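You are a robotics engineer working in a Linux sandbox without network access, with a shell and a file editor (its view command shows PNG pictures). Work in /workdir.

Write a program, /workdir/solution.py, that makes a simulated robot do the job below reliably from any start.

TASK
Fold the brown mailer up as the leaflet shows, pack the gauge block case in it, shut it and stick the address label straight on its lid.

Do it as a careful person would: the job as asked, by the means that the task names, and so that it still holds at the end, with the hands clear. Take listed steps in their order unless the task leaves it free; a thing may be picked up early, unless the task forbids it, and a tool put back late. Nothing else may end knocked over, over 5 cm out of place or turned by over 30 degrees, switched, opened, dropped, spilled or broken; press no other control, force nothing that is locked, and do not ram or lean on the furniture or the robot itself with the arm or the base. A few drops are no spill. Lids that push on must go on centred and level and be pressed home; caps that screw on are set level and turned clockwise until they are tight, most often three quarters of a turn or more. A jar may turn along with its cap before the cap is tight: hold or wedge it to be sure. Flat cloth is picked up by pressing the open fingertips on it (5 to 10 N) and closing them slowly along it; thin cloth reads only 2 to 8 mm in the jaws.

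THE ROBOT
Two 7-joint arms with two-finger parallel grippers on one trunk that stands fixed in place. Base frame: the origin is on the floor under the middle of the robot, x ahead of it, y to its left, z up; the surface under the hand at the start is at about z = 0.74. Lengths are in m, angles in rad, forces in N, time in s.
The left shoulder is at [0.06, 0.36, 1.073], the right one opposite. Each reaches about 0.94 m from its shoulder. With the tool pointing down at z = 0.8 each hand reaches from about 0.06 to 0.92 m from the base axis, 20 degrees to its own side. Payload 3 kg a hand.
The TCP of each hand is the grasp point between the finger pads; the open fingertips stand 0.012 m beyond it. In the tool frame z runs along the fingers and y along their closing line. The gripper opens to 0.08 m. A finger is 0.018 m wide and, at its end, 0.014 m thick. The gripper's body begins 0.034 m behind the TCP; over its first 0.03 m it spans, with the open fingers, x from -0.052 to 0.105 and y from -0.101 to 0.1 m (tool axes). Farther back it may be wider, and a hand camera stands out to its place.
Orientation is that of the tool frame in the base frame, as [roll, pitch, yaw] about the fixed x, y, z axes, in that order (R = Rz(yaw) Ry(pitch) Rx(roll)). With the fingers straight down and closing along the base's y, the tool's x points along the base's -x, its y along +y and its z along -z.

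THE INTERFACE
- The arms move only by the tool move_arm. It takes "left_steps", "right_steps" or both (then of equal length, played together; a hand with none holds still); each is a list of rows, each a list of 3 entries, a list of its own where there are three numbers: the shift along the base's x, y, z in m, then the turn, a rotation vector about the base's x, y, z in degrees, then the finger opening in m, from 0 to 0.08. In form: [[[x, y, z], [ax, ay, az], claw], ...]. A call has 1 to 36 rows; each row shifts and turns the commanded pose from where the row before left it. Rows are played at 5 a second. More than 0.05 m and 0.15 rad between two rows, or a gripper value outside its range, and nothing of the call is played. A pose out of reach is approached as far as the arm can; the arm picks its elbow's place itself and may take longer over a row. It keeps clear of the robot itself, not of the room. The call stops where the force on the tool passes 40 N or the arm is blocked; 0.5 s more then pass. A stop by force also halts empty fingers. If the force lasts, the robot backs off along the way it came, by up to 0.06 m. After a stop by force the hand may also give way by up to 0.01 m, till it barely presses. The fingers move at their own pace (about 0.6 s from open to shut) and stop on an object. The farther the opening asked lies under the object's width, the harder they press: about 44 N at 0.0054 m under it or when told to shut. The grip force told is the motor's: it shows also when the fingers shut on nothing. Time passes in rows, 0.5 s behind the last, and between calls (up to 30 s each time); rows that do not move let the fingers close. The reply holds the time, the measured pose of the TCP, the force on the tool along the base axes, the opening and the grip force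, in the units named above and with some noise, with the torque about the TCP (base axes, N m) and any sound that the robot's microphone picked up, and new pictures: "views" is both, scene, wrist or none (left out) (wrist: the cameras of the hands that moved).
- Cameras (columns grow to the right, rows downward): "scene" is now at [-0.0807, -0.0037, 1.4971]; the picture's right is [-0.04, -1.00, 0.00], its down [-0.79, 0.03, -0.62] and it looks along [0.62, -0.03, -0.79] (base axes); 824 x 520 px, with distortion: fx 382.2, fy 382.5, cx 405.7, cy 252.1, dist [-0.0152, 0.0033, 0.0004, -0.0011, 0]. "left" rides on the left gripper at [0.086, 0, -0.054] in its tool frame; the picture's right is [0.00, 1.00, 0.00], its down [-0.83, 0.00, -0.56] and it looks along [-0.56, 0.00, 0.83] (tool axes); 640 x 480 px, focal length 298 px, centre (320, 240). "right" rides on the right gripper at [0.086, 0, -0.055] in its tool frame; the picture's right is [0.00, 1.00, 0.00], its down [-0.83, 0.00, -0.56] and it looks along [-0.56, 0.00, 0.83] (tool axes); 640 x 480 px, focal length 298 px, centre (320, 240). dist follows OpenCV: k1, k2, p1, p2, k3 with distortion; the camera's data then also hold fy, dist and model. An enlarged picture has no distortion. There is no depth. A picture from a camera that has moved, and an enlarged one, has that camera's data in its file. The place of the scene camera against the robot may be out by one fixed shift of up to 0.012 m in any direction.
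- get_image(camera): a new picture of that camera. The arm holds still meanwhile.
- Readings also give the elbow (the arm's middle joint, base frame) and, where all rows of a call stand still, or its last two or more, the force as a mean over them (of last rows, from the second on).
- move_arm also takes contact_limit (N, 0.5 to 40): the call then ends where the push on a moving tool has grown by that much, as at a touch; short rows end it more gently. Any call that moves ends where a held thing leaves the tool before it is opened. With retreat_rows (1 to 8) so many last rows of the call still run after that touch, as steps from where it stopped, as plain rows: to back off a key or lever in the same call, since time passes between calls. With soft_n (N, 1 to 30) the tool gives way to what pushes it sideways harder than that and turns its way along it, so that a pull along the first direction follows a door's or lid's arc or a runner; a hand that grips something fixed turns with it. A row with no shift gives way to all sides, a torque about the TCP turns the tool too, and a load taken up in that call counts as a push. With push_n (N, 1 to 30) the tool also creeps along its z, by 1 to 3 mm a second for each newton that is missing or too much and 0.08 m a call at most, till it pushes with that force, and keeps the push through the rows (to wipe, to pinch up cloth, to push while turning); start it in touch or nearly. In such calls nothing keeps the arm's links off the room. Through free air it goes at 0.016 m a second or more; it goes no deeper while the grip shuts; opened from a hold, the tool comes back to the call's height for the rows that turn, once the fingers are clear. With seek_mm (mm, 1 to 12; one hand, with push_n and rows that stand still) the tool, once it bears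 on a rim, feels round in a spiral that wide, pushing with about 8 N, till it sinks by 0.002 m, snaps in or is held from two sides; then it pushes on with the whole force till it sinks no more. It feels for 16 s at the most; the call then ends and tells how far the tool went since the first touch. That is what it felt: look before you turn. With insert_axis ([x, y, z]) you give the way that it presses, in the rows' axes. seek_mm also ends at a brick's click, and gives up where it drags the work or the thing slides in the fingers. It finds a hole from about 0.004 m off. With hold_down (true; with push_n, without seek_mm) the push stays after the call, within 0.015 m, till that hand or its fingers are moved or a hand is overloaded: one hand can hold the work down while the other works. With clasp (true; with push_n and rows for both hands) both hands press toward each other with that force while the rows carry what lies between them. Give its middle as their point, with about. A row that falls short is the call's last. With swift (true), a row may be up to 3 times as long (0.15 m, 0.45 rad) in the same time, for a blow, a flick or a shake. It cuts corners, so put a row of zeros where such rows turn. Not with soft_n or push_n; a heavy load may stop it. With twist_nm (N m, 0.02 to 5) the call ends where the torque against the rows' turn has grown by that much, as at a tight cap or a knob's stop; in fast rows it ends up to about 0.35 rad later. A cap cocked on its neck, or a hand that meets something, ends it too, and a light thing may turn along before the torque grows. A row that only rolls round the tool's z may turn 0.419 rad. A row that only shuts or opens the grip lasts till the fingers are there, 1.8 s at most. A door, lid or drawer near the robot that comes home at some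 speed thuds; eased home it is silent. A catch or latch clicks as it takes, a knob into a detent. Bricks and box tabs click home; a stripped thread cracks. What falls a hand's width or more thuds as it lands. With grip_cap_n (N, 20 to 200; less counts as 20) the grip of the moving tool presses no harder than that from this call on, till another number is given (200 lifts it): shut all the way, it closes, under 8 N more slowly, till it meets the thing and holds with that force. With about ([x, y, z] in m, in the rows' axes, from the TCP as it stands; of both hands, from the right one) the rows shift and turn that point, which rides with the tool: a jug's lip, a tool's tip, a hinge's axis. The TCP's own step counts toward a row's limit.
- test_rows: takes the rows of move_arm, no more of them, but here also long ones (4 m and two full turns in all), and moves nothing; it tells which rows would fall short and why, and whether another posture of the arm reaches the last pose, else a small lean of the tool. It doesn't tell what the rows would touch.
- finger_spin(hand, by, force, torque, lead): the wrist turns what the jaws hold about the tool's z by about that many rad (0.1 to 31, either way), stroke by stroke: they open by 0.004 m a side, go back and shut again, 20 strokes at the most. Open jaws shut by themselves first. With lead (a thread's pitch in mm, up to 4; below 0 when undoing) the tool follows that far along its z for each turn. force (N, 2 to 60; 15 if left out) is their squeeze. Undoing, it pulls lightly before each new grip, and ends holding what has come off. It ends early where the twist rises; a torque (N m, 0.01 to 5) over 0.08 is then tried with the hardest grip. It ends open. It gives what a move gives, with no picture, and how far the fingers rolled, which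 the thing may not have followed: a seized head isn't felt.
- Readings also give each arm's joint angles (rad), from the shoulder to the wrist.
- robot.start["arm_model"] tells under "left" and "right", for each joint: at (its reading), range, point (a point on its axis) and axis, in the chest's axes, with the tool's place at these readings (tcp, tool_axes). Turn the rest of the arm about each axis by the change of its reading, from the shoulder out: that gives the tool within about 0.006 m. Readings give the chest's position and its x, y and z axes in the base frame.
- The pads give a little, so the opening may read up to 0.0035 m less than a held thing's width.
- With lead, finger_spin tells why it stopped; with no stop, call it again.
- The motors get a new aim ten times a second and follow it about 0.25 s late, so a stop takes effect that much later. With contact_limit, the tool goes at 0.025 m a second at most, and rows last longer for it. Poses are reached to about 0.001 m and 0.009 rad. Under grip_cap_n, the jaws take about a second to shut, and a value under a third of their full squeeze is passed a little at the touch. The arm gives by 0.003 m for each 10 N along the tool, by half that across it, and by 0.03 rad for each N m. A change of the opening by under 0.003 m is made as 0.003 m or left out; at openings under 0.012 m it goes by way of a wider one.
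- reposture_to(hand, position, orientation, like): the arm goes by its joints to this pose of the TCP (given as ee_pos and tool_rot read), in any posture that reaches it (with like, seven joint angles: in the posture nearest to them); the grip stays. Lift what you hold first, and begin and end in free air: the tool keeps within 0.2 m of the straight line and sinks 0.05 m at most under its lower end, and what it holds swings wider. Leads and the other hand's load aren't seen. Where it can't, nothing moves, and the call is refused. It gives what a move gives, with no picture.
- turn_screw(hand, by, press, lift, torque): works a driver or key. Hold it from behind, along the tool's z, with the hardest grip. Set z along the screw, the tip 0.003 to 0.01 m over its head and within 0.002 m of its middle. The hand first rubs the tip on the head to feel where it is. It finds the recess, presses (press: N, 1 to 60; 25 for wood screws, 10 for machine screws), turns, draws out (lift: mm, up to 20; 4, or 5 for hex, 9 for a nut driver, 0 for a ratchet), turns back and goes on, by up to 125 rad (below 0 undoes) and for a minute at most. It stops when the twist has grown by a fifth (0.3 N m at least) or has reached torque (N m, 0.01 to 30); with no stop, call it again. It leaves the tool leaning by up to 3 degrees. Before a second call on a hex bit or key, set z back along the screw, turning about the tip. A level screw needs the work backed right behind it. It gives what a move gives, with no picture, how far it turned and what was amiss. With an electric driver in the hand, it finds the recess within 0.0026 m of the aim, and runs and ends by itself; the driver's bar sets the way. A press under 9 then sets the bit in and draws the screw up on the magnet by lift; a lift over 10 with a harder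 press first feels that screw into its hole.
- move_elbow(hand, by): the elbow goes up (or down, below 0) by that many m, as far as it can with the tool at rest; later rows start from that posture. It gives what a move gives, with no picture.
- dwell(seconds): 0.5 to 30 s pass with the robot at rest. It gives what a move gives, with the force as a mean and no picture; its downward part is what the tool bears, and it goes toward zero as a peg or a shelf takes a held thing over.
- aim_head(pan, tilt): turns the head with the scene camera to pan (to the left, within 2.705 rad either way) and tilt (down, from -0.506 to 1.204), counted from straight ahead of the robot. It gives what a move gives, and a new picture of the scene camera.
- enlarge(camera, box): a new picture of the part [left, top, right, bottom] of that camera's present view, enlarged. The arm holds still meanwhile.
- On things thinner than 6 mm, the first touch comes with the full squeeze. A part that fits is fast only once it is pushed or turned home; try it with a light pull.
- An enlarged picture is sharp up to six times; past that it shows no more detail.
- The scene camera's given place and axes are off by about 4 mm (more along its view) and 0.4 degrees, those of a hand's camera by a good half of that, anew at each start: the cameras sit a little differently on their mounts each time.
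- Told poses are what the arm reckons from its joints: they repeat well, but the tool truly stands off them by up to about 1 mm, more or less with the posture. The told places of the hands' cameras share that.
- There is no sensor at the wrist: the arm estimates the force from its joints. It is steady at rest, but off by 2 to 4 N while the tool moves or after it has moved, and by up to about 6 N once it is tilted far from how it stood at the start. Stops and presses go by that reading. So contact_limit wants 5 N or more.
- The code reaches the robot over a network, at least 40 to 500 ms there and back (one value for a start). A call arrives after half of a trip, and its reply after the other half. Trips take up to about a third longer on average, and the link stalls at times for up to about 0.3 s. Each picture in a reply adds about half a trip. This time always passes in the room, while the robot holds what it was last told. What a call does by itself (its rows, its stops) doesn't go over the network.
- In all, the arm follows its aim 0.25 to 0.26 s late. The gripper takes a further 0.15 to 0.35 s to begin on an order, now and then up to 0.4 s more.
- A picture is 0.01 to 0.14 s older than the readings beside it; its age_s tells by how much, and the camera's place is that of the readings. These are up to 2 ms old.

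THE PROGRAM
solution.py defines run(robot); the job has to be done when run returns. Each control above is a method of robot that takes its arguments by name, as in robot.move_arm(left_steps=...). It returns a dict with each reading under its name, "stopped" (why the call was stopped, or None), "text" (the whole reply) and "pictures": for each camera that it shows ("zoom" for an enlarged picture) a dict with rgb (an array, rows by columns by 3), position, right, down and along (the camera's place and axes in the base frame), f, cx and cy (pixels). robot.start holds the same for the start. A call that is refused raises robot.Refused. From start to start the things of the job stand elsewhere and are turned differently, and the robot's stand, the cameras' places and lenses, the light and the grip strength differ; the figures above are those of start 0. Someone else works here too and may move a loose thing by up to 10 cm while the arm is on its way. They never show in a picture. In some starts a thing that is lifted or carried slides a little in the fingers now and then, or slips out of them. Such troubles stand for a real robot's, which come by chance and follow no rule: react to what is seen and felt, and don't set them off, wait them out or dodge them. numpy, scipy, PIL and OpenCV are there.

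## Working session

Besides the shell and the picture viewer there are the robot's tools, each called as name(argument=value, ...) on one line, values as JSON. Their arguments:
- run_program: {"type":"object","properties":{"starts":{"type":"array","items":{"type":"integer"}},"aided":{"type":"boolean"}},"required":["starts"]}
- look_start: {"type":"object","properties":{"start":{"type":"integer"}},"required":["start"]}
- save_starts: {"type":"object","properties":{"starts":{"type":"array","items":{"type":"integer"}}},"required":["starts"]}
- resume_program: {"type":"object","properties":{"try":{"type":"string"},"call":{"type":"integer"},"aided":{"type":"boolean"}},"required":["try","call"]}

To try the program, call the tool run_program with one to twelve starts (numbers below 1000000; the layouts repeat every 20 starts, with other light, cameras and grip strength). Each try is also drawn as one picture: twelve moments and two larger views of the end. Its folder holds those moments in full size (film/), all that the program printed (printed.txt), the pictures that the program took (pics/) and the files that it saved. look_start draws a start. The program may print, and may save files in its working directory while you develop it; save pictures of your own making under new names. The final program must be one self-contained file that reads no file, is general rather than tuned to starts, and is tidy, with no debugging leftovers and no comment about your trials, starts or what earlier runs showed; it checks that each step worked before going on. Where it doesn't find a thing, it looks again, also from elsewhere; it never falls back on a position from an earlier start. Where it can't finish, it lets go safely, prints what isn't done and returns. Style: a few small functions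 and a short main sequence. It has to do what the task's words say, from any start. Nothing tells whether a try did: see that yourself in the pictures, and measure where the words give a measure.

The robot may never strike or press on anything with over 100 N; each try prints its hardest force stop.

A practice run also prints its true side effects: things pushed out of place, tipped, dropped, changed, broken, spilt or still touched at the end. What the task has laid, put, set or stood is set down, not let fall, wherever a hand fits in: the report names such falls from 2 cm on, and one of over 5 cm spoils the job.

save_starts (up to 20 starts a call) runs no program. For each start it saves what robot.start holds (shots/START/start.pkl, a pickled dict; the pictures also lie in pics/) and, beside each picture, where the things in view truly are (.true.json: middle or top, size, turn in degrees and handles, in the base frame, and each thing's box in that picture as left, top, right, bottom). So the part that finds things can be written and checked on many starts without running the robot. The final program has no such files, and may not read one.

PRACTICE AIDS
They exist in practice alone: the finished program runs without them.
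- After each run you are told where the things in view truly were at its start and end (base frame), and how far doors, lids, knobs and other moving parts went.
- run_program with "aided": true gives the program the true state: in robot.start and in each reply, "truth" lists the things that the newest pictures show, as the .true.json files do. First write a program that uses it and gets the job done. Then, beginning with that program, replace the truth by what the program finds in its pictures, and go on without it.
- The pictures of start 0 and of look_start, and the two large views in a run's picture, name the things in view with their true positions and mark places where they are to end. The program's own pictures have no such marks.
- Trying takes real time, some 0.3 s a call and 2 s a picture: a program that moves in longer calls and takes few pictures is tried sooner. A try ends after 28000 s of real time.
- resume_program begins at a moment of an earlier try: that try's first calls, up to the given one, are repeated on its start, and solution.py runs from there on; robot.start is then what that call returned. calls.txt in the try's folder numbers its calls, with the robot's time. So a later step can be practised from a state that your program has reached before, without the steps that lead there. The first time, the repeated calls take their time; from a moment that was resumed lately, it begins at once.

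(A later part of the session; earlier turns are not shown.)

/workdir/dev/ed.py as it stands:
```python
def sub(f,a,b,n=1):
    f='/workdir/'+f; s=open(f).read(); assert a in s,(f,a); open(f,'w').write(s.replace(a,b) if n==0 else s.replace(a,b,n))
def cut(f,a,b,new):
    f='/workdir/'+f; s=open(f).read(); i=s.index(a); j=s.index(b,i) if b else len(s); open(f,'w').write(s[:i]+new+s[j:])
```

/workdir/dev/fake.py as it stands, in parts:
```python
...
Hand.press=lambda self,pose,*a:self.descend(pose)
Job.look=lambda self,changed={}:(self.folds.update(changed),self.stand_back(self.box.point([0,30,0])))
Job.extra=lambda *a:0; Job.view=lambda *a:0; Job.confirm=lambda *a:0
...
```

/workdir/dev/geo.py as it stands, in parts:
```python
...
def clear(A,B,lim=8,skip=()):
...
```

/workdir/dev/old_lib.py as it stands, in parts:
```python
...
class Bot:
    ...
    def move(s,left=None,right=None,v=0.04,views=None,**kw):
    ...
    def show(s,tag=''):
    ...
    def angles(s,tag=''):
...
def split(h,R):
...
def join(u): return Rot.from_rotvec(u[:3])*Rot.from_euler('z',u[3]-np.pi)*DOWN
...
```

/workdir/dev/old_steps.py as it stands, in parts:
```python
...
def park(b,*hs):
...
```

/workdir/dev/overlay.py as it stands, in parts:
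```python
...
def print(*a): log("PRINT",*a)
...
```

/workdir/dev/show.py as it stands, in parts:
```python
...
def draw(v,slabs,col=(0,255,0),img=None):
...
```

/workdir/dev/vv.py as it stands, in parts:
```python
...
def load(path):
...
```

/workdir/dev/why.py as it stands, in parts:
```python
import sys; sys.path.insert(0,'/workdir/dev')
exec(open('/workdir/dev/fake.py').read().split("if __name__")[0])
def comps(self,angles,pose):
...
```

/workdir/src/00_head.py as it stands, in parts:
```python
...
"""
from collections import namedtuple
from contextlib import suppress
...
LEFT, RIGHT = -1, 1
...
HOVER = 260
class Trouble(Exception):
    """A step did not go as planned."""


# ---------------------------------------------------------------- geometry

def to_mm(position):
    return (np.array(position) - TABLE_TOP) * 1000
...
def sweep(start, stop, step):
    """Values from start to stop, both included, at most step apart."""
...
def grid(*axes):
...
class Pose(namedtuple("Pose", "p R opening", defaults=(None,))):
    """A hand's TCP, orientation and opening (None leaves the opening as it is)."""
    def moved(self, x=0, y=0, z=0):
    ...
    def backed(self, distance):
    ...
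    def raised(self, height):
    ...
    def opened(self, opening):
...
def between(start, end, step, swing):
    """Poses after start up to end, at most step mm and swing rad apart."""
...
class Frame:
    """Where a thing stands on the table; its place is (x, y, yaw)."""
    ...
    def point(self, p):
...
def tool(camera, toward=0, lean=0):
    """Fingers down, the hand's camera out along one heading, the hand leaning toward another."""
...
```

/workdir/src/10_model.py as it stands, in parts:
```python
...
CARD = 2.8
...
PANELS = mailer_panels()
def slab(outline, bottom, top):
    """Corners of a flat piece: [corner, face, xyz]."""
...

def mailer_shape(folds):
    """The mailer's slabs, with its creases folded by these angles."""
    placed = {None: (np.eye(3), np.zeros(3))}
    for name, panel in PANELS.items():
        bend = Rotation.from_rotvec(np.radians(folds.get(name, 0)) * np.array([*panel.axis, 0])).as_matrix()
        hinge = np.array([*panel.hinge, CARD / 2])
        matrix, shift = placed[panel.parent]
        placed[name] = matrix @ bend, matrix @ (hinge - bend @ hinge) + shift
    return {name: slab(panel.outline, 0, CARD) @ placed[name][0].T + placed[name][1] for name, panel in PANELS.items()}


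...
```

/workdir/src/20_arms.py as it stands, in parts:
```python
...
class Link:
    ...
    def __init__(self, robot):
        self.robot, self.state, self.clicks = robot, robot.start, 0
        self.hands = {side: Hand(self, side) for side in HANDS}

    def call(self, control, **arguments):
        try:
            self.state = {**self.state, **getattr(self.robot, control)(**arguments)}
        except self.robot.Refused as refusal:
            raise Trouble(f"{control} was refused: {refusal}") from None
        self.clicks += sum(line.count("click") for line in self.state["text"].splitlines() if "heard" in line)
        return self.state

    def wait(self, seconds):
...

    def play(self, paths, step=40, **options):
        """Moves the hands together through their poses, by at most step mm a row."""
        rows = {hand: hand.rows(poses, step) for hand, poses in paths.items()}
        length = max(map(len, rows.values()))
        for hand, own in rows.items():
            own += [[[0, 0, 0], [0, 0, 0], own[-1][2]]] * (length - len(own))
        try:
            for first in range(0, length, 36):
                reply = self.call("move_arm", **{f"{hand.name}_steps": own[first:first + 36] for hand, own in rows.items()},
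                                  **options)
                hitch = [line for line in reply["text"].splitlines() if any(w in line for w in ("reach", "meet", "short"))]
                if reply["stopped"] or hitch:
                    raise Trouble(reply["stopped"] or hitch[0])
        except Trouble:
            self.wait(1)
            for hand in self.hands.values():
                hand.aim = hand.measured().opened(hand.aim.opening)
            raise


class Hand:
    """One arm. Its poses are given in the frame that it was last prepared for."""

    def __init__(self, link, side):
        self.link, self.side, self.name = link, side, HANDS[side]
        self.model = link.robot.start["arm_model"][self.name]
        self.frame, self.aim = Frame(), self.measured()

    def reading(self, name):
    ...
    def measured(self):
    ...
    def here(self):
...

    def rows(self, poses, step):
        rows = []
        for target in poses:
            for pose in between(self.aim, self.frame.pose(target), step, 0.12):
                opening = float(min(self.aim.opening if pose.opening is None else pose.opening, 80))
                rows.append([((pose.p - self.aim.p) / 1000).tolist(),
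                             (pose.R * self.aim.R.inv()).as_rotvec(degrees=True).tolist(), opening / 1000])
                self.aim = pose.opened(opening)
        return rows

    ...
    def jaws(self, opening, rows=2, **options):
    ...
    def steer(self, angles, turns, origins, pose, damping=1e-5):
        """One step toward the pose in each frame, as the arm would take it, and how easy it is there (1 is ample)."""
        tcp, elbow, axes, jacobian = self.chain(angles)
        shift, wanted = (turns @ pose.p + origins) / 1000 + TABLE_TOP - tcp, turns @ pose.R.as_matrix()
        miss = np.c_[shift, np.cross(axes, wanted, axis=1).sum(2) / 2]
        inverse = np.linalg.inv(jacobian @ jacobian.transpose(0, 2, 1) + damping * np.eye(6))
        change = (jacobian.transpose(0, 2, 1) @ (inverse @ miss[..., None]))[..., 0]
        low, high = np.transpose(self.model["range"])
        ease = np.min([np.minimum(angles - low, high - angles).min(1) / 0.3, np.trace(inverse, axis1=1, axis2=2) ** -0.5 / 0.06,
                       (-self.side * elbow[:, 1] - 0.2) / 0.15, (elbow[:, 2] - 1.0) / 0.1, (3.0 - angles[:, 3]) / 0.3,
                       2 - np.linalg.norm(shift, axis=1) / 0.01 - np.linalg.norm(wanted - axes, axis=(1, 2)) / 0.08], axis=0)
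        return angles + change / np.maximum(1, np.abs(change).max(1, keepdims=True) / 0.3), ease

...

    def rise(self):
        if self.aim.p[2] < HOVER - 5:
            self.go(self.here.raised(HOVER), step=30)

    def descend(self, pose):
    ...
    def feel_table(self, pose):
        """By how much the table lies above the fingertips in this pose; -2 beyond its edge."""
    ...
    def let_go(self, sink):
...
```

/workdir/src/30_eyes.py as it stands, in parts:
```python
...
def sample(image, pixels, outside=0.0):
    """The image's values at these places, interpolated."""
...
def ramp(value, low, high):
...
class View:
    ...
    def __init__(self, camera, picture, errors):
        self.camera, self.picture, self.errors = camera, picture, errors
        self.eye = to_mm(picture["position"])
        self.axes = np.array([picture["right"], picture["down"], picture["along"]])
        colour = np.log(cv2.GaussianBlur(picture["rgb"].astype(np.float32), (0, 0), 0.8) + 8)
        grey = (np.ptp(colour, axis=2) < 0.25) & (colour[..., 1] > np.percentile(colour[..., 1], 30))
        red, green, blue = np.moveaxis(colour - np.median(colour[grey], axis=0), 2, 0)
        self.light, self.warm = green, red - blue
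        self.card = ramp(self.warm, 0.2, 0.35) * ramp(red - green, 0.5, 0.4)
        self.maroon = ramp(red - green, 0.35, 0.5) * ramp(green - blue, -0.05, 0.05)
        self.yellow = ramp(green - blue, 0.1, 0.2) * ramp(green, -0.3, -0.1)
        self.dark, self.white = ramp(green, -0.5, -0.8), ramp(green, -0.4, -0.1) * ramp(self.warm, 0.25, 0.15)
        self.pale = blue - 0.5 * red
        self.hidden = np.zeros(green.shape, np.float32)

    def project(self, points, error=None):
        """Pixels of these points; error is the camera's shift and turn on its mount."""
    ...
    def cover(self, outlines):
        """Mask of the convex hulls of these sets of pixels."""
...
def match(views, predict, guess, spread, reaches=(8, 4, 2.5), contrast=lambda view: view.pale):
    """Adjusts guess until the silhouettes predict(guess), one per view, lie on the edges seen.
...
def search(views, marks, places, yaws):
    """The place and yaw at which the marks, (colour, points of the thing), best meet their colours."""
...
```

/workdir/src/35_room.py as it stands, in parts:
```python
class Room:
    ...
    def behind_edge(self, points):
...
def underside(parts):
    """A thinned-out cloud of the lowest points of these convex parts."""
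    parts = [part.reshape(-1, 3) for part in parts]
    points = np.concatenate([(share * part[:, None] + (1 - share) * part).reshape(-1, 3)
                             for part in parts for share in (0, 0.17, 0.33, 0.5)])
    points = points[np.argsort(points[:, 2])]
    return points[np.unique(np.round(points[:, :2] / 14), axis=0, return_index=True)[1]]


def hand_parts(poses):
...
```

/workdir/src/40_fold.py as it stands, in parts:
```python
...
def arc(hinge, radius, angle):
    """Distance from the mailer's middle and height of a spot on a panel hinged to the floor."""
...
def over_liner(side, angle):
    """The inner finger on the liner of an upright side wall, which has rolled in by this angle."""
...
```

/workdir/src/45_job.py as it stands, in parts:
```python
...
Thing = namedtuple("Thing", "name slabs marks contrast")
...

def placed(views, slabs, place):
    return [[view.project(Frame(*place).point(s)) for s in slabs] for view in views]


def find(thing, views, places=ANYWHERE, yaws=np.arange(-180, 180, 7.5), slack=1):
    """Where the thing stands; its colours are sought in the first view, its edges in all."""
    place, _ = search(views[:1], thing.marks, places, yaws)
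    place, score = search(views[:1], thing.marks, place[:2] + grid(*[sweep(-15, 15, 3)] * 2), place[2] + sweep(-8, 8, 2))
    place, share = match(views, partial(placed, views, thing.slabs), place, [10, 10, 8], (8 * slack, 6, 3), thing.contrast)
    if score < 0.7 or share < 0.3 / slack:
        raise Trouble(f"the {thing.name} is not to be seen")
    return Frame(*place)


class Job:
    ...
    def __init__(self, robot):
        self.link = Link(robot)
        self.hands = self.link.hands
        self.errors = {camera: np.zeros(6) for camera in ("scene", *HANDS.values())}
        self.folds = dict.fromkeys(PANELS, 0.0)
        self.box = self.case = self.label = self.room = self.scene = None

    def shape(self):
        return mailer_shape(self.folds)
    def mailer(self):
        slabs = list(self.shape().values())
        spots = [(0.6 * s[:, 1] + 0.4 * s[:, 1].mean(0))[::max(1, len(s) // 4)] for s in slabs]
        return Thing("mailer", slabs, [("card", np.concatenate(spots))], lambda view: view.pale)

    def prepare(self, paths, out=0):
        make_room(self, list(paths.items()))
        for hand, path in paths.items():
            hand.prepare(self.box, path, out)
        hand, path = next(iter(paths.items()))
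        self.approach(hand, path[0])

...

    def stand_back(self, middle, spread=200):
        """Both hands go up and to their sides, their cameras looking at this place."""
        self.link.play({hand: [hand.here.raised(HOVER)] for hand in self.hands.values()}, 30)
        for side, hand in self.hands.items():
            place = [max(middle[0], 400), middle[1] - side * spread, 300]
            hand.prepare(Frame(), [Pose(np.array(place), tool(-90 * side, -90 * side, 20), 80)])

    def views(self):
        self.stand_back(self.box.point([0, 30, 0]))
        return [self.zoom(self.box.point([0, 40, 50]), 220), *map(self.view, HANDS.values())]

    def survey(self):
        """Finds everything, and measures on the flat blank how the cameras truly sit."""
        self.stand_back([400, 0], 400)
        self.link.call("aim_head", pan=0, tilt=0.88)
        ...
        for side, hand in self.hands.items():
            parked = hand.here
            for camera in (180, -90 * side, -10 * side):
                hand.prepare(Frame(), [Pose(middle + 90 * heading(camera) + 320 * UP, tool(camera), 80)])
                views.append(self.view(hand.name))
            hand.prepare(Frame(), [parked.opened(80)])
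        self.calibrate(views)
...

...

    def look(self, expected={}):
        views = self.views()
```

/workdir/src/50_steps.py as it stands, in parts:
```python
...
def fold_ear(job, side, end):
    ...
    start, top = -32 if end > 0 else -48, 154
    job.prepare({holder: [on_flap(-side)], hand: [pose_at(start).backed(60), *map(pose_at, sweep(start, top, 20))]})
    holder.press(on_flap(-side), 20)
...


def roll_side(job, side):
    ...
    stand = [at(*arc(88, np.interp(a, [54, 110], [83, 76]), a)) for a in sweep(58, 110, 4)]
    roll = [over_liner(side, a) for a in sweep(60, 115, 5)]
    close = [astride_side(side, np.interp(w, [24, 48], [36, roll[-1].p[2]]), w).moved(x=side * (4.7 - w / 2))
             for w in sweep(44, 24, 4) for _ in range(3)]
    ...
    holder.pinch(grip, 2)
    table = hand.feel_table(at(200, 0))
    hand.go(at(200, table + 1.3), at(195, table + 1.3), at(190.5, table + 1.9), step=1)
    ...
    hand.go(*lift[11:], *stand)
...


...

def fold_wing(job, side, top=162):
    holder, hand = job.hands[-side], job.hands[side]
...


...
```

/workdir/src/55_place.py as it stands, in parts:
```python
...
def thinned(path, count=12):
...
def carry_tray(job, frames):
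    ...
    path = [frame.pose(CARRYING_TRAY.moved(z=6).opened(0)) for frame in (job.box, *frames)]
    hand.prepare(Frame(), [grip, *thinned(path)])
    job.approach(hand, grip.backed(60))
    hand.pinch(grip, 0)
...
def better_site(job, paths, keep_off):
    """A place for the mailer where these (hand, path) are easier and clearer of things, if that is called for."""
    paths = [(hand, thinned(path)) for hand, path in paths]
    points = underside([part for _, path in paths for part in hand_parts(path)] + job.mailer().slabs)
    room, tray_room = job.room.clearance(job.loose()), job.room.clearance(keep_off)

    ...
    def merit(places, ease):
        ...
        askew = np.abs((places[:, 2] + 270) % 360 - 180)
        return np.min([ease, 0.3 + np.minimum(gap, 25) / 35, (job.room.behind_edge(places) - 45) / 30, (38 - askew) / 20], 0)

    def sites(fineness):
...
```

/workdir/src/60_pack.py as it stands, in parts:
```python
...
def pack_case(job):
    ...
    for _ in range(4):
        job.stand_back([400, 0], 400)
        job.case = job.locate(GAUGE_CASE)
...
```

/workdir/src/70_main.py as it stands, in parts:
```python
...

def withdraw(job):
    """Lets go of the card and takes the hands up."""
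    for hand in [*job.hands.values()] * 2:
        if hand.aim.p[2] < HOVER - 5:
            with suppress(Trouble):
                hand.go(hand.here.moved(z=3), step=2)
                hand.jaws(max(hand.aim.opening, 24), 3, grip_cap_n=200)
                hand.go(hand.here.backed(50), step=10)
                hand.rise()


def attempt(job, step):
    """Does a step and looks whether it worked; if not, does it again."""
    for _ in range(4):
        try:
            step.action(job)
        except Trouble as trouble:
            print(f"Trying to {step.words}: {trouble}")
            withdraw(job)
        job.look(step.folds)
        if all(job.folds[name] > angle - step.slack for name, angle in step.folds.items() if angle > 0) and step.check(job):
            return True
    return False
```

```bash
cd /workdir && sed -n '/^def grip_front/,$p' dev/old_steps.py | sed -n 9,50p
```

```text
def side(b,sx):
    F=boxframe(b); h='right' if sx>0 else 'left'; n=h[0].upper(); mv=lambda way,**k:b.move(**{h:way},**k)
    R=tool(F,270); w=0.048; T=face(F,R,(-sx,0),w); Y=-24; z0=1.3
    P=lambda x,z:(at(F,(sx*x,Y,z),R,T),R,w)
    def lg(t): L(b,F,t,h,T,n+'OW',n+'WT',n+'IW',n+'FE',n+'BE','BW')
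    mv([(np.r_[P(199,0)[0][:2],b.cmd[h][0][2]],R,w),P(199,4)]); mv(P(199,z0),v=0.0007)
    b.zoom(F.p(sx*100,10,25),0.1)
    mv([P(195,z0),P(190.5,z0+.6)],v=0.001); lg('in')
    Q=lambda a:P(*np.add(arc(141,49,a,1),(0,.6)))
    mv([Q(a) for a in range(4,73,4)]); lg(72)
    mv([P(*arc(141,np.interp(a,[24,68],[60,50]),a,1)) for a in range(64,20,-8)]+[P(198,14)]); lg('rest')
    Q=lambda a:P(*np.add(arc(88,np.interp(a,[18,40],[101,97]),a,1),(1,-17)))
    mv([P(188,14)]+[Q(a) for a in range(20,41,2)],v=0.004); lg(40)
    mv([Q(a) for a in range(44,61,4)]); lg(60)
    Q=lambda a:P(*arc(88,np.interp(a,[54,110],[83,76]),a,1))
    for a0,a1,d in((54,82,4),(82,110,4)):
        mv([Q(a) for a in range(a0+d,a1+1,d)]); lg(a1)
    def Q(f,r,w=w):
        a=np.radians(f); u=np.array([-sx*np.sin(a),0,np.cos(a)]); nn=np.array([sx*np.cos(a),0,np.sin(a)]); a1=np.radians(min(f,90))
        return touch(F,np.array([sx*(88-6.7*np.sin(a1)),Y,50.7+6.7*np.cos(a1)])+r*u+1.4*nn,nn,R,w,sx)
    rr=lambda f:np.interp(f,[15,30,60,90,115],[35,34,31,35,36])
    for a0,a1 in((55,90),(90,115)):
        mv([Q(f,rr(f)) for f in range(a0+5,a1+1,5)]); lg(a1)
    b.zoom(F.p(sx*70,10,25),0.08)
    z1=F.inv(b.cmd[h][0])[2]
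    for ws in((44,40,36),(32,28,24)):
        mv([(F.p(sx*(90-k/2),Y,np.interp(k,[24,48],[36,z1])),R,k/1000) for k in ws for _ in range(3)]); lg(ws[-1])
    seat(b,sx)
def sure(b,**k):
    for i in range(4):
        st=b.move(**k)
        if not st['stopped']: return st
def seat(b,sx):
    F=boxframe(b); h='right' if sx>0 else 'left'; n=h[0].upper(); Y=-24; R=tool(F,270); mv=lambda way,**k:sure(b,**{h:way},**k)
    def lg(t): L(b,F,t,h,(0,0,12),n+'OW',n+'WT',n+'IW',n+'FE',n+'BE','BW'); print(b.st[h+'_gripper_width'],b.st[h+'_finger_force'])
    P=lambda a,z,w=None:(F.p(sx*85.3,Y,z),tool(F,270-sx*a),w)
    mv([P(0,24)],v=0.003)
    for w in (16,10): mv([(None,None,w/1000)]*3)
    for i in range(3):
        mv([P(0,10)],v=0.001); lg('press')
        if 'click' in b.st['text']: break
        mv([P(0,10,0)]*5,grip_cap_n=20); lg('cap')
```

```bash
cd /workdir && grep -h "stopped" runs/078_start11/log.txt | head -3; cat > dev/tmp.py <<'E'
exec(open('dev/ed.py').read())
sub('src/00_head.py','from collections import','import re\nfrom collections import')
sub('src/00_head.py','''    """A step did not go as planned."""
''','''    """A step did not go as planned."""


class OutOfReach(Trouble):
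    """An arm cannot take a pose."""
''')
sub('src/20_arms.py','raise Trouble(f"{control} was refused','raise OutOfReach(f"{control} was refused')
sub('src/20_arms.py','''robot, robot.start, 0
''','''robot, robot.start, 0
        self.mover = None
''')
cut('src/20_arms.py','    def play(self','class Hand','''    def play(self, paths, step=40, yielding=False, **options):
        """Moves the hands together through their poses, by at most step mm a row.

        With yielding, card that gives way between the fingers does not end the move.
        """
        plans = {hand: hand.plan(poses, step) for hand, poses in paths.items()}
        done, length, self.mover = 0, max(map(len, plans.values())), next(iter(plans))
        while done < length:
            rows = {f"{hand.name}_steps": [hand.row(plan[min(k, len(plan) - 1)]) for k in range(done, length)[:36]]
                    for hand, plan in plans.items()}
            try:
                reply = self.call("move_arm", **rows, **options)
                for line in reply["text"].splitlines():
                    if "out of reach" in line:
                        raise OutOfReach(line)
                if reply["stopped"]:
                    raise Trouble(reply["stopped"])
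                done += 36
            except Trouble as trouble:
                plans = {hand: plans.get(hand, [hand.aim]) for hand in self.hands.values()}
                self.wait(0.5)
                for hand in plans:
                    hand.aim = hand.measured().opened(hand.aim.opening)
                if not (yielding and "left the tool" in str(trouble)):
                    raise
                done += max(int(re.search(r"row (\\d+)", str(trouble))[1]) - 1, 1)


''')
cut('src/20_arms.py','    def rows(self','    def go(','''    def plan(self, poses, step):
        """The way through these poses in the base frame, one pose a row."""
        plan = [self.aim]
        for pose in poses:
            opening = min(plan[-1].opening if pose.opening is None else pose.opening, 80)
            plan += between(plan[-1], self.frame.pose(pose.opened(opening)), step, 0.12)
        return plan[1:]

    def row(self, pose):
        last, self.aim = self.aim, pose
        return [((pose.p - last.p) / 1000).tolist(), (pose.R * last.R.inv()).as_rotvec(degrees=True).tolist(),
                float(pose.opening) / 1000]

''')
sub('src/20_arms.py','(3.0 - angles[:, 3]) / 0.3','(2.95 - angles[:, 3]) / 0.3')
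sub('src/20_arms.py','''    def rise(self):''','''    def park(self, x=400, y=None):
        """Goes up and out to the hand's own side, the camera looking back inward."""
        outward = -90 * self.side
        self.prepare(Frame(), [Pose(np.array([x, -420 * self.side if y is None else y, 300]), tool(outward, outward, 20), 80)])

    def rise(self):''')
cut('src/45_job.py','    def stand_back','    def views','''    def stand_back(self):
        for hand in self.hands.values():
            hand.park()

''')
sub('src/45_job.py','''        self.stand_back(self.box.point([0, 30, 0]))
''','''        x, y, _ = self.box.point([0, 30, 0])
        self.link.play({hand: [hand.here.raised(HOVER)] for hand in self.hands.values()}, 30)
        for hand in self.hands.values():
            hand.park(max(x, 400), y - 200 * hand.side)
''')
sub('src/45_job.py','self.stand_back([400, 0], 400)','self.stand_back()')
sub('src/45_job.py','''            parked = hand.here
''','')
sub('src/45_job.py','hand.prepare(Frame(), [parked.opened(80)])','hand.park()')
sub('src/45_job.py','''self.room = self.scene = None
''','''self.room = self.scene = None
        self.shunned = []
''')
sub('src/45_job.py','''        for hand, path in paths.items():
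            hand.prepare(self.box, path, out)
''','''        for hand in set(self.hands.values()) - set(paths):
            hand.park()
        for hand, path in paths.items():
            hand.prepare(self.box, path, out)
''')
sub('src/60_pack.py','job.stand_back([400, 0], 400)','job.stand_back()',0)
sub('src/55_place.py','''    hand.prepare(Frame(), [grip, *thinned(path)])
''','''    job.hands[RIGHT].park()
    hand.prepare(Frame(), [grip, *thinned(path)])
''')
sub('src/55_place.py','''    paths = [(hand, thinned(path)) for hand, path in paths]
    points = underside([part for _, path in paths for part in hand_parts(path)] + job.mailer().slabs)
''','''    points = underside([part for _, path in paths for part in hand_parts(thinned(path, 40))] + job.mailer().slabs)
    paths = [(hand, thinned(path)) for hand, path in paths]
''')
sub('src/55_place.py','''        return np.min([ease, 0.3 + np.minimum(gap, 25) / 35, (job.room.behind_edge(places) - 45) / 30, (38 - askew) / 20], 0)
''','''        novelty = [np.abs((places - place) / [50, 50, 16]).max(1) - 0.5 for place in job.shunned]
        return np.min([ease, 0.3 + np.minimum(gap, 25) / 35, (job.room.behind_edge(places) - 45) / 30, (38 - askew) / 20, *novelty], 0)
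''')
sub('src/35_room.py','np.round(points[:, :2] / 14)','np.round(points[:, :2] / 9)')
sub('src/50_steps.py','*map(pose_at, sweep(start, top, 20))]})','*map(pose_at, sweep(start, top, 6))]})')
sub('src/50_steps.py','''    roll = [over_liner(side, a) for a in sweep(60, 115, 5)]
''','''    begun = job.folds[f"{hand.name} liner"] > 55
    if begun:
        stand = [at(*arc(88, np.interp(a, [70, 115], [63, 59]), a)) for a in sweep(30, 115, 4)]
    roll = [over_liner(side, a) for a in sweep(90 if begun else 60, 115, 5)]
''')
cut('src/50_steps.py','    table = hand.feel_table(at(200, 0))','def fold_wing','''    if begun:
        hand.descend(stand[0])
    else:
        table = hand.feel_table(at(200, 0))
        hand.go(at(200, table + 1.3), at(195, table + 1.3), at(190.5, table + 1.9), step=1)
        hand.go(*curl, *uncurl, at(198, 14))
        hand.go(at(188, 14), *lift[:11], step=4)
        hand.go(*lift[11:])
    hand.go(*stand, *roll)
    hand.go(*close, yielding=True)
    seat_tabs(hand)
    holder.let_go(1.5)


def seat_tabs(hand):
    """Squeezes the rolled wall and presses its rim down with the palm until both tabs click into the floor."""
    at, go, link = partial(astride_side, hand.side), partial(hand.go, yielding=True), hand.link
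    link.clicks = 0
    go(at(24, 24), *[at(24, 16)] * 3, *[at(24, 10)] * 3, step=3)
    go(at(10, 10), step=1)
    for _ in range(4):
        if link.clicks >= 2:
            break
        go(*[at(10, 0)] * 5, grip_cap_n=20)
        go(*[at(10, 0, twist) for twist in (2, 4, 2, 0, -2, 0)])
        go(at(9.6, 0, 1), at(9.4, 13, 1), at(9.2, 13, 0.5), at(9, 13), at(9.5, 13), at(10, 13))
    go(at(24, 13), step=3, grip_cap_n=200)
    go(*[at(24, 20 if link.clicks >= 2 else 60)] * 3)
    go(hand.here.raised(90), step=15)


''')
cut('src/70_main.py','def withdraw',None,'''def withdraw(job):
    """Lets go of the card and takes the hands away, the one that was at work first."""
    for hand in sorted(job.hands.values(), key=lambda hand: hand is not job.link.mover) * 2:
        with suppress(Trouble):
            if hand.aim.p[2] < HOVER - 5:
                hand.go(hand.here.moved(z=3), step=2, yielding=True)
                hand.jaws(max(hand.aim.opening, 60), 3, yielding=True, grip_cap_n=200)
                hand.go(hand.here.backed(50), step=10, yielding=True)
            hand.park()


def attempt(job, step):
    """Does a step and looks whether it worked; if not, does it again."""
    job.shunned.clear()
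    for _ in range(4):
        try:
            step.action(job)
        except Trouble as trouble:
            print(f"Trying to {step.words}: {trouble}")
            if isinstance(trouble, OutOfReach):
                job.shunned.append(job.box.place)
            withdraw(job)
        job.look(step.folds)
        if all(job.folds[name] > angle - step.slack for name, angle in step.folds.items() if angle > 0) and step.check(job):
            return True
    return False
''')
sub('dev/fake.py','self.stand_back(self.box.point([0,30,0]))','self.stand_back()')
E
python3 dev/tmp.py; (python3 dev/fake.py 0 > dev/f1.out 2>&1 &  python3 dev/fake.py 13 > dev/f2.out 2>&1; wait); grep -hv handiest dev/f1.out dev/f2.out | cut -c1-200; grep -h "reach\|short\|meet" runs/0[67]*/log.txt | sed 's/^[^>]*>>//; s/[0-9.]\+/N/g' | sort | uniq -c | sort -rn | head -8 | cut -c1-170
```

```text
@882.5 >> stopped in row 24 (left hand): the held thing left the tool; the commanded pose is now the measured one
PRINT Trying to roll the left wall: stopped in row 24 (left hand): the held thing left the tool; the commanded pose is now the measured one
@889.2 >> stopped in row 5 (left hand): the held thing left the tool; the commanded pose is now the measured one
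PRINT ===== 0 edge 298.0 [ 465.6  -40.5 -104.1]
   site raise front wall [ 465.6  -40.5 -104.1] -> [433. -40. -90.] 0.16 1.0
   cage [433. -40. -90.] 0.8021098058043068
   site crease back wall [433. -40. -90.] -> [ 383.   -73.3 -103.7] -1.06 0.91
   site fold right back ear [ 383.   -73.3 -103.7] -> [423. 110. -90.] 0.16 0.63
   tight fold right front ear 0.51 0.47
   tight fold left back ear -1.46 0.44
   site fold left back ear [423. 110. -90.] -> [433.  160.  -79.7] -1.46 0.44
   tight fold left back ear 0.52 0.44
   site fold left front ear [433.  160.  -79.7] -> [463. -40. -90.] -0.22 0.69
   site roll left wall [463. -40. -90.] -> [463.  -73.3 -90. ] 0.44 0.75
   site roll right wall [463.  -73.3 -90. ] -> [473.  -23.3 -90. ] -0.3 0.92
   tight pack case -0.64 0.44
   site pack case [473.  -23.3 -90. ] -> [523.   26.7 -76.3] -0.64 0.44
   tight pack case 0.44 0.44
   push [22.1 76.9  0. ] [ 0.3  0.9 -0.4] [-0.1 -0.4 -0.9] 0.5713703440064085
   site shut lid [523.   26.7 -76.3] -> [493.   26.7 -69.4] 0.44 0.87
rows 2508 cpu 39.70357608795166
PRINT ===== 13 edge 250.0 [396.5  46.5 -91.4]
   site raise back wall [396.5  46.5 -91.4] -> [ 445.    43.3 -100.3] 0.29 0.69
   site crease back wall [ 445.    43.3 -100.3] -> [405.  -73.3 -96.9] -1.47 0.71
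   tight fold right back ear -0.71 0.42
   site fold right back ear [405.  -73.3 -96.9] -> [375.  10. -90.] -0.71 0.42
   tight fold right back ear 0.42 0.42
   ease fold right back ear left 0.4313637689322144 1
   tight fold right front ear -0.1 0.39
   site fold right front ear [375.  10. -90.] -> [465.   10.  -76.3] -0.1 0.39
   tight fold right front ear 0.44 0.39
   tight fold left back ear -0.93 0.41
   site fold left back ear [465.   10.  -76.3] -> [ 435.    -6.7 -107.1] -0.93 0.41
   tight fold left back ear 0.4 0.41
   ease fold left back ear right 0.4235124058123585 1
   tight fold left front ear 0.27 0.43
   site fold left front ear [ 435.    -6.7 -107.1] -> [475.  10. -90.] 0.27 0.43
   tight fold left front ear 0.41 0.43
   ease fold left front ear left 0.4390146398351321 36
   site roll left wall [475.  10. -90.] -> [ 515.   -56.7 -114. ] -0.79 0.7
   site roll right wall [ 515.   -56.7 -114. ] -> [495.   76.7 -79.7] -0.38 0.85
   site fold right wing [495.   76.7 -79.7] -> [495.   76.7 -90. ] 0.16 1.0
   site pack case [495.   76.7 -90. ] -> [455.   76.7 -69.4] -0.25 0.87
   push [78.5 15.3  0. ] [ 0.2 -1.   0. ] [-0.4 -0.1 -0.9] 1.2346161437792391
   ease stick label on left -0.06488605807172773 4
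rows 2493 cpu 39.24994921684265
      8  left hand out of reach, approached as far as the arm can: row N (row N: the arm would meet the other arm; short by N m and N rad)
      2 PRINT Trying to fold the left front ear: left hand out of reach, approached as far as the arm can: row N (row N: the arm would meet the other arm; short by N m an
      2 <run_path>NTrouble: left hand out of reach, approached as far as the arm can: row N (row N: the arm would meet the other arm; short by N m and N rad)
      1 OFF left [ N -N -N] N ['left hand out of reach, approached as far as the arm can: row N (row N: joint N at its end (N is at the shoulder); short by N m and N rad)
      1  left hand out of reach, approached as far as the arm can: row N (row N: joint N at its end (N is at the shoulder); short by N m and N rad)
      1    at roll_side:N pinch:N reach:N FW=N BW=N LBE=N LFE=N LOW=N LWT=N LIW=N RBE=N RFE=N ROW=N RWT=N RIW=N [ N -N  -N] [-N -N  N] [-N -N  N ] [N  -N  N] [ N  N -N]
      1    at roll_side:N pinch:N reach:N FW=N BW=N LBE=N LFE=N LOW=N LWT=N LIW=N RBE=N RFE=N ROW=N RWT=N RIW=N [ N -N  -N] [-N -N  N ] [-N -N  N] [N -N N] [-N -N -N]
      1    at roll_side:N pinch:N reach:N FW=N BW=N LBE=N LFE=N LOW=N LWT=N LIW=N RBE=N RFE=N ROW=N RWT=N RIW=N [ N -N  -N] [-N  -N   N] [N N N] [N -N N] [-N -N  N ]
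```

```bash
cd /workdir && cat > dev/tmp.py <<'E'
exec(open('dev/ed.py').read())
cut('src/10_model.py','def mailer_shape','CASE = ','''def panel_poses(folds):
    """Each panel's turn and shift out of the flat blank, with the creases folded by these angles."""
    bends = Rotation.from_rotvec([np.radians(folds.get(name, 0)) * np.array([*panel.axis, 0]) for name, panel in PANELS.items()])
    poses = {}
    for (name, panel), bend in zip(PANELS.items(), bends.as_matrix()):
        hinge = np.array([*panel.hinge, CARD / 2])
        matrix, shift = poses.get(panel.parent, (np.eye(3), np.zeros(3)))
        poses[name] = matrix @ bend, matrix @ (hinge - bend @ hinge) + shift
    return poses


def mailer_shape(folds):
    return {name: slab(PANELS[name].outline, 0, CARD) @ matrix.T + shift for name, (matrix, shift) in panel_poses(folds).items()}


def blank_map():
    """For each square mm of the flat blank (counted from -256), its panel's number from 1 on."""
    chart = np.zeros((512, 512), np.uint8)
    for number, panel in enumerate(PANELS.values(), 1):
        cv2.fillPoly(chart, [np.int32(np.round(panel.outline))[:, ::-1] + 256], number)
    return chart


def blank_edges():
    """Spots 5 mm apart along the blank's cut edges and rims, and the index of the panel of each."""
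    spots = []
    for index, (name, panel) in enumerate(PANELS.items()):
        corners = np.array(panel.outline)
        hinges = [other for other in PANELS.values() if other.parent == name or other is panel]
        for start, end in zip(corners, np.roll(corners, -1, 0)):
            for spot in np.linspace(start, end, int(np.linalg.norm(end - start) / 5) + 1, endpoint=False):
                if min(abs((spot - other.hinge) @ other.axis[::-1]) for other in hinges) > 2:
                    spots.append((*spot, CARD / 2, index))
    return np.array(spots)[:, :3], np.int32(spots)[:, 3]


BLANK_MAP, (EDGE_SPOTS, EDGE_PANELS) = blank_map(), blank_edges()
''')
sub('src/30_eyes.py','''        self.hidden = np.zeros''','''        slope = np.hypot(*np.gradient(green))
        self.edges = cv2.GaussianBlur(ramp(slope, 0.02, 0.08), (0, 0), 1.2)
        self.hidden = np.zeros''')
open('src/32_fit.py','w').write('''def agreement(views, place, folds):
    """How well a mailer at this place, with these folds, accounts for the card and the cut edges seen (mm)."""
    frame = Frame(*place)
    matrices, shifts = map(np.array, zip(*panel_poses(folds).values()))
    matrices, shifts = frame.R.as_matrix() @ matrices, frame.point(shifts)
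    outlines = [slab(panel.outline, 0, CARD) @ matrix.T + shift for panel, matrix, shift in zip(PANELS.values(), matrices, shifts)]
    spots = (matrices[EDGE_PANELS] @ EDGE_SPOTS[..., None])[..., 0] + shifts[EDGE_PANELS]
    total = 0
    for view in views:
        eyes, flat = (view.eye - shifts)[:, None] @ matrices, (spots - shifts[:, None]) @ matrices
        share = (flat[..., 2] - CARD / 2) / (flat[..., 2] - eyes[..., 2])
        cells = np.int32((flat + share[..., None] * (eyes - flat))[..., :2].clip(-255, 255) + 256.5)
        screened = (BLANK_MAP[cells[..., 0], cells[..., 1]] == np.arange(len(PANELS))[:, None] + 1) & (share > 0.008)
        pixels = view.project(spots[~screened.any(0)])
        edges = ((sample(view.edges, pixels) - 0.3) * (1 - sample(view.hidden, pixels, 1.0))).sum()
        corners = np.split(view.project(np.concatenate(outlines)), np.cumsum([len(o) for o in outlines])[:-1])
        area = np.vdot(view.cover(corners), (2 * view.card - 1) * (1 - view.hidden))
        total += 5 * edges + area * (np.linalg.norm(view.eye - frame.origin) / view.picture["f"]) ** 2 / 8
    return total
''')
E
python3 dev/tmp.py; cat > dev/v4.py <<'E'
exec(open('/workdir/dev/show.py').read().split("if __name__")[0])
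d=load(sys.argv[1]); V=d['V']; print(d['tag'],d['tbox'],{k:round(v) for k,v in d['tfolds'].items() if abs(v)>2})
t=time.time(); print(agreement(V,d['tbox'],d['tfolds']),time.time()-t)
F=Frame(*d['tbox']); S=[F.point(s) for s in mailer_shape(d['tfolds']).values()]
g=lambda a:np.uint8(255*np.dstack([a]*3))
cv2.imwrite('/workdir/dev/m.png',np.vstack([row([draw(v,S) for v in V],400),row([np.uint8(255*np.dstack([v.hidden,v.edges,v.card])) for v in V],400)]))
E
python3 - <<'E'
import pickle,glob
for f in sorted(glob.glob('/workdir/runs/078_start4/look*.pkl')): print(f[-6:-4],pickle.load(open(f,'rb'))['tag'],end='; ')
E
python3 dev/v4.py runs/078_start4/look34.pkl
```

```text
01 calibrate; 02 confirm raise front wall; 03 raise front wall; 04 confirm raise front wall; 05 raise front wall; 06 confirm crease front wall; 07 crease front wall; 08 confirm raise back wall; 09 raise back wall; 10 confirm raise back wall; 11 raise back wall; 12 confirm crease back wall; 13 crease back wall; 14 confirm crease back wall; 15 crease back wall; 16 confirm fold right back ear; 17 fold right back ear; 18 confirm fold right front ear; 19 fold right front ear; 20 confirm fold right front ear; 21 fold right front ear; 22 confirm fold left back ear; 23 fold left back ear; 24 confirm fold left back ear; 25 fold left back ear; 26 confirm fold left front ear; 27 fold left front ear; 28 confirm fold left front ear; 29 fold left front ear; 30 confirm roll left wall; 31 roll left wall; 32 confirm roll right wall; 33 roll right wall; 34 confirm roll right wall; 35 roll right wall; 36 confirm roll right wall; 37 roll right wall; 38 confirm roll right wall; 39 roll right wall; confirm roll right wall [ 463. -121.  -72.] {'front': 88, 'back': 88, 'left back ear': 89, 'left front ear': 89, 'left wall': 89,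 'left rim': 82, 'left liner': 97, 'right back ear': 88, 'right front ear': 88, 'right wall': 51, 'right rim': 20, 'right liner': 73}
619.612305109974 0.0027589797973632812
```

View /workdir/dev/m.png

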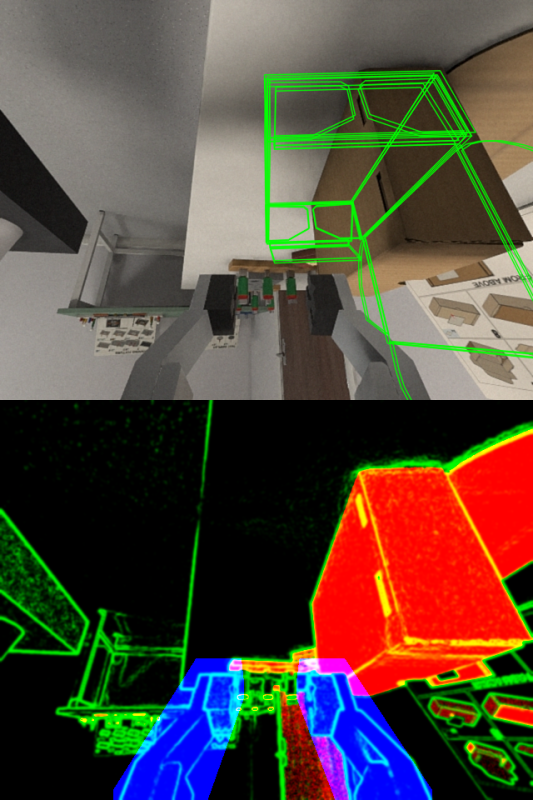

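```bash
cd /workdir && python3 dev/v4.py runs/078_start4/look31.pkl
```

```text
roll left wall [510. -41. -91.] {'front': 88, 'back': 88, 'left back ear': 89, 'left front ear': 89, 'left wall': 89, 'left rim': 82, 'left liner': 97, 'right back ear': 88, 'right front ear': 88}
16685.211473978976 0.004670858383178711
```

View /workdir/dev/m.png

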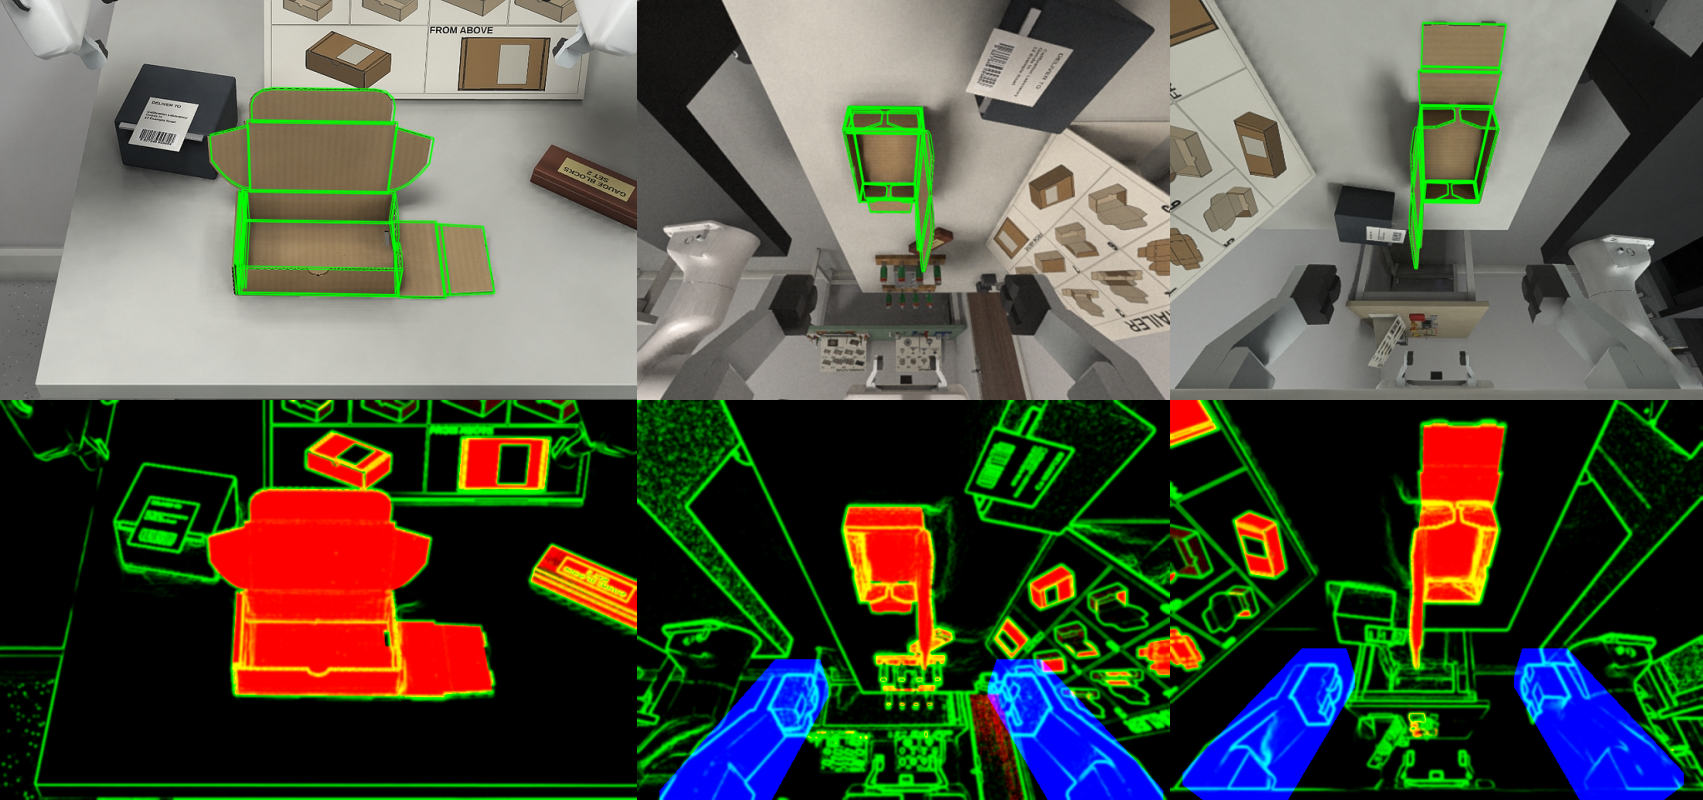

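```bash
cd /workdir && cat >> src/32_fit.py <<'E'

def climb(score, values, steps, rounds=4):
    """Pattern search for the best score, with steps that halve from round to round."""
    values, steps = np.array(values, float), np.diag(np.array(steps, float))
    best = score(values)
    for _ in range(rounds):
        for step in [*steps] * 2:
            for way in (step, -step):
                while (better := score(values + way)) > best:
                    values, best = values + way, better
        steps /= 2
    return values, best


def card_marks(folds):
    spots = [(0.6 * s[:, 1] + 0.4 * s[:, 1].mean(0))[::max(1, len(s) // 4)] for s in mailer_shape(folds).values()]
    return [("card", np.concatenate(spots))]


def fit_place(views, place, folds):
    """The mailer's place, sought round this one."""
    found, _ = search(views, card_marks(folds), place[:2] + grid(*[sweep(-130, 130, 10)] * 2), place[2] + sweep(-42, 42, 6))
    return max((climb(lambda p: agreement(views, p, folds), start, [8, 8, 4], 3) for start in (place, found)), key=lambda fit: fit[1])


def fit_mailer(views, place, folds, expected):
    """The mailer's place and folds after a step that should have brought about the expected folds.

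    Also gives the share of its silhouette that lies on edges seen.
    """
    fits = []
    for share in (1, 0.6, 0) if expected else (1,):
        trial = {**folds, **{name: folds[name] + share * (angle - folds[name]) for name, angle in expected.items()}}
        spot, score = fit_place(views, place, trial)
        for name in expected:
            angles = sweep(-30 if "ear" in name else 0, 120, 6)
            score, trial[name] = max((agreement(views, spot, {**trial, name: a}) - abs(a - trial[name]) / 2, a) for a in angles)
        fits.append((score, spot, trial))
    _, place, folds = max(fits, key=lambda fit: fit[0])
    names = [name for name in folds if name in expected or name in ("front", "back") or folds[name] > 15 and "rim" not in name]
    guess = np.r_[place, [folds[name] for name in names]]

    def unpack(values):
        return values[:3], {**folds, **dict(zip(names, values[3:]))}

    def predict(values):
        place, folds = unpack(values)
        return placed(views, mailer_shape(folds).values(), place)

    values, _ = climb(lambda v: agreement(views, *unpack(v)) - 2 * np.abs(v - guess)[3:].sum(), guess, [2, 2, 1] + [4] * len(names), 3)
    values, share = match(views, predict, values, [3, 3, 1.5] + [1] * len(names), (5, 3))
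    return *unpack(values), share


E
cat > dev/tmp.py <<'E'
exec(open('dev/ed.py').read())
cut('src/45_job.py','def placed','def find','')
sub('src/32_fit.py','def agreement','''def placed(views, slabs, place):
    slabs = list(map(Frame(*place).point, slabs))
    return [np.split(view.project(np.concatenate(slabs)), np.cumsum([len(s) for s in slabs])[:-1]) for view in views]


def agreement''')
sub('src/32_fit.py','''    outlines = [slab(panel.outline, 0, CARD) @ matrix.T + shift for panel, matrix, shift in zip(PANELS.values(), matrices, shifts)]
''','')
sub('src/32_fit.py','    for view in views:\n        eyes','    for view, outlines in zip(views, placed(views, mailer_shape(folds).values(), place)):\n        eyes')
cut('src/32_fit.py','        corners = np.split','        total +=','        area = np.vdot(view.cover(outlines), (2 * view.card - 1) * (1 - view.hidden))\n')
cut('src/45_job.py','        slabs = list(self.shape().values())','    def prepare','''        return Thing("mailer", list(self.shape().values()), card_marks(self.folds), lambda view: view.pale)

''')
cut('src/45_job.py','    def look(',None,'''    def look(self, expected={}):
        """Measures the mailer's place and folds."""
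        place, folds, share = fit_mailer(self.views(), self.box.place, self.folds, expected)
        self.box, self.folds = Frame(*place), folds


''')
E
python3 dev/tmp.py; cat > dev/v5.py <<'E'
# v5.py glob [tag filter]: offline test of fit_mailer
import os; os.environ['OMP_NUM_THREADS']=os.environ['OPENBLAS_NUM_THREADS']='1'
exec(open('/workdir/dev/vv.py').read()); cv2.setNumThreads(1)
from multiprocessing import Pool
sh=lambda n:''.join(w[0] for w in n.split()).upper()+n[-2:]*(' ' not in n or n[-3:] in('rim','ing'))
def one(p):
    d=pickle.load(open(p,'rb'))
    if 'before' not in d or (sys.argv[2:] and not any(k in d['tag'] for k in sys.argv[2].split(','))) or d['truth']['brown mailer']['centre'][2]>.75: return
    d=load(p); t=time.time(); pl,f,share=fit_mailer(d['V'],d['box0'],d['before'],d['changed']); t=time.time()-t
    e=pl-d['tbox']; e[2]=(e[2]+180)%360-180; tf=d['tfolds']
    return p,d['tag'],e,{k:(round(f[k]-tf[k]),round(tf[k])) for k in tf if abs(f[k]-tf[k])>4.5},share,t
if __name__=='__main__':
    R=[r for r in Pool(2).map(one,sorted(glob.glob(sys.argv[1]+'/look*.pkl')),1) if r]
    E=np.array([r[2] for r in R]); print(len(R),'mean',E.mean(0),'sd',E.std(0),'max',np.abs(E).max(0),'share',np.round(np.percentile([r[4] for r in R],[0,10,50]),2).tolist(),'t',np.max([r[5] for r in R]).round(1))
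    for p,tag,e,f,s,t in R:
        if f or np.abs(e).max()>2.2 or s<.6: print(p.split('/')[-2][4:],p[-6:-4],tag,e,' '.join(f'{sh(k)}{v[1]}{v[0]:+d}' for k,v in f.items()),round(s,2))
E
time python3 dev/v5.py 'runs/078_*'
```

```text
103 mean [-0.1  3.7  0.1] sd [ 2.  24.2  0.5] max [ 18.4 177.3   4.5] share [0.57, 0.81, 0.87] t 4.0
start0 13 crease back wall [-0.4 -2.2 -0.2]  0.86
start0 27 fold left front ear [ -5.7 177.3   4.5] Fnt85+6 0.86
start11 41 roll left wall [ 0.4  0.  -0. ] LRim2+25 LL76-21 0.86
start11 45 roll left wall [1.1 0.3 0.3] LRim2-5 LL76+8 0.85
start13 09 raise back wall [ 0.5 -0.3  0.1] Bck10-11 0.57
start18 41 roll left wall [1.2 0.1 0.3] LRim4+24 LL76-21 0.88
start4 19 fold right front ear [-0.6  2.5 -0.1]  0.81
start4 21 fold right front ear [-1.3  2.3  0.1]  0.81
start4 23 fold left back ear [-0.9  2.5 -0.2]  0.77
start4 25 fold left back ear [-1.4  2.6 -0.2]  0.79
start4 27 fold left front ear [-0.4  2.4 -0.2]  0.8
start4 29 fold left front ear [-0.7  2.6  0.4]  0.82
start4 31 roll left wall [-0.7  2.1  0.4] LBE89-7 LRim82+15 LL97-7 0.8
start9 25 fold left front ear [-18.4 173.8  -0.4]  0.85
real	1m51.933s
user	3m38.613s
sys	0m1.721s
```

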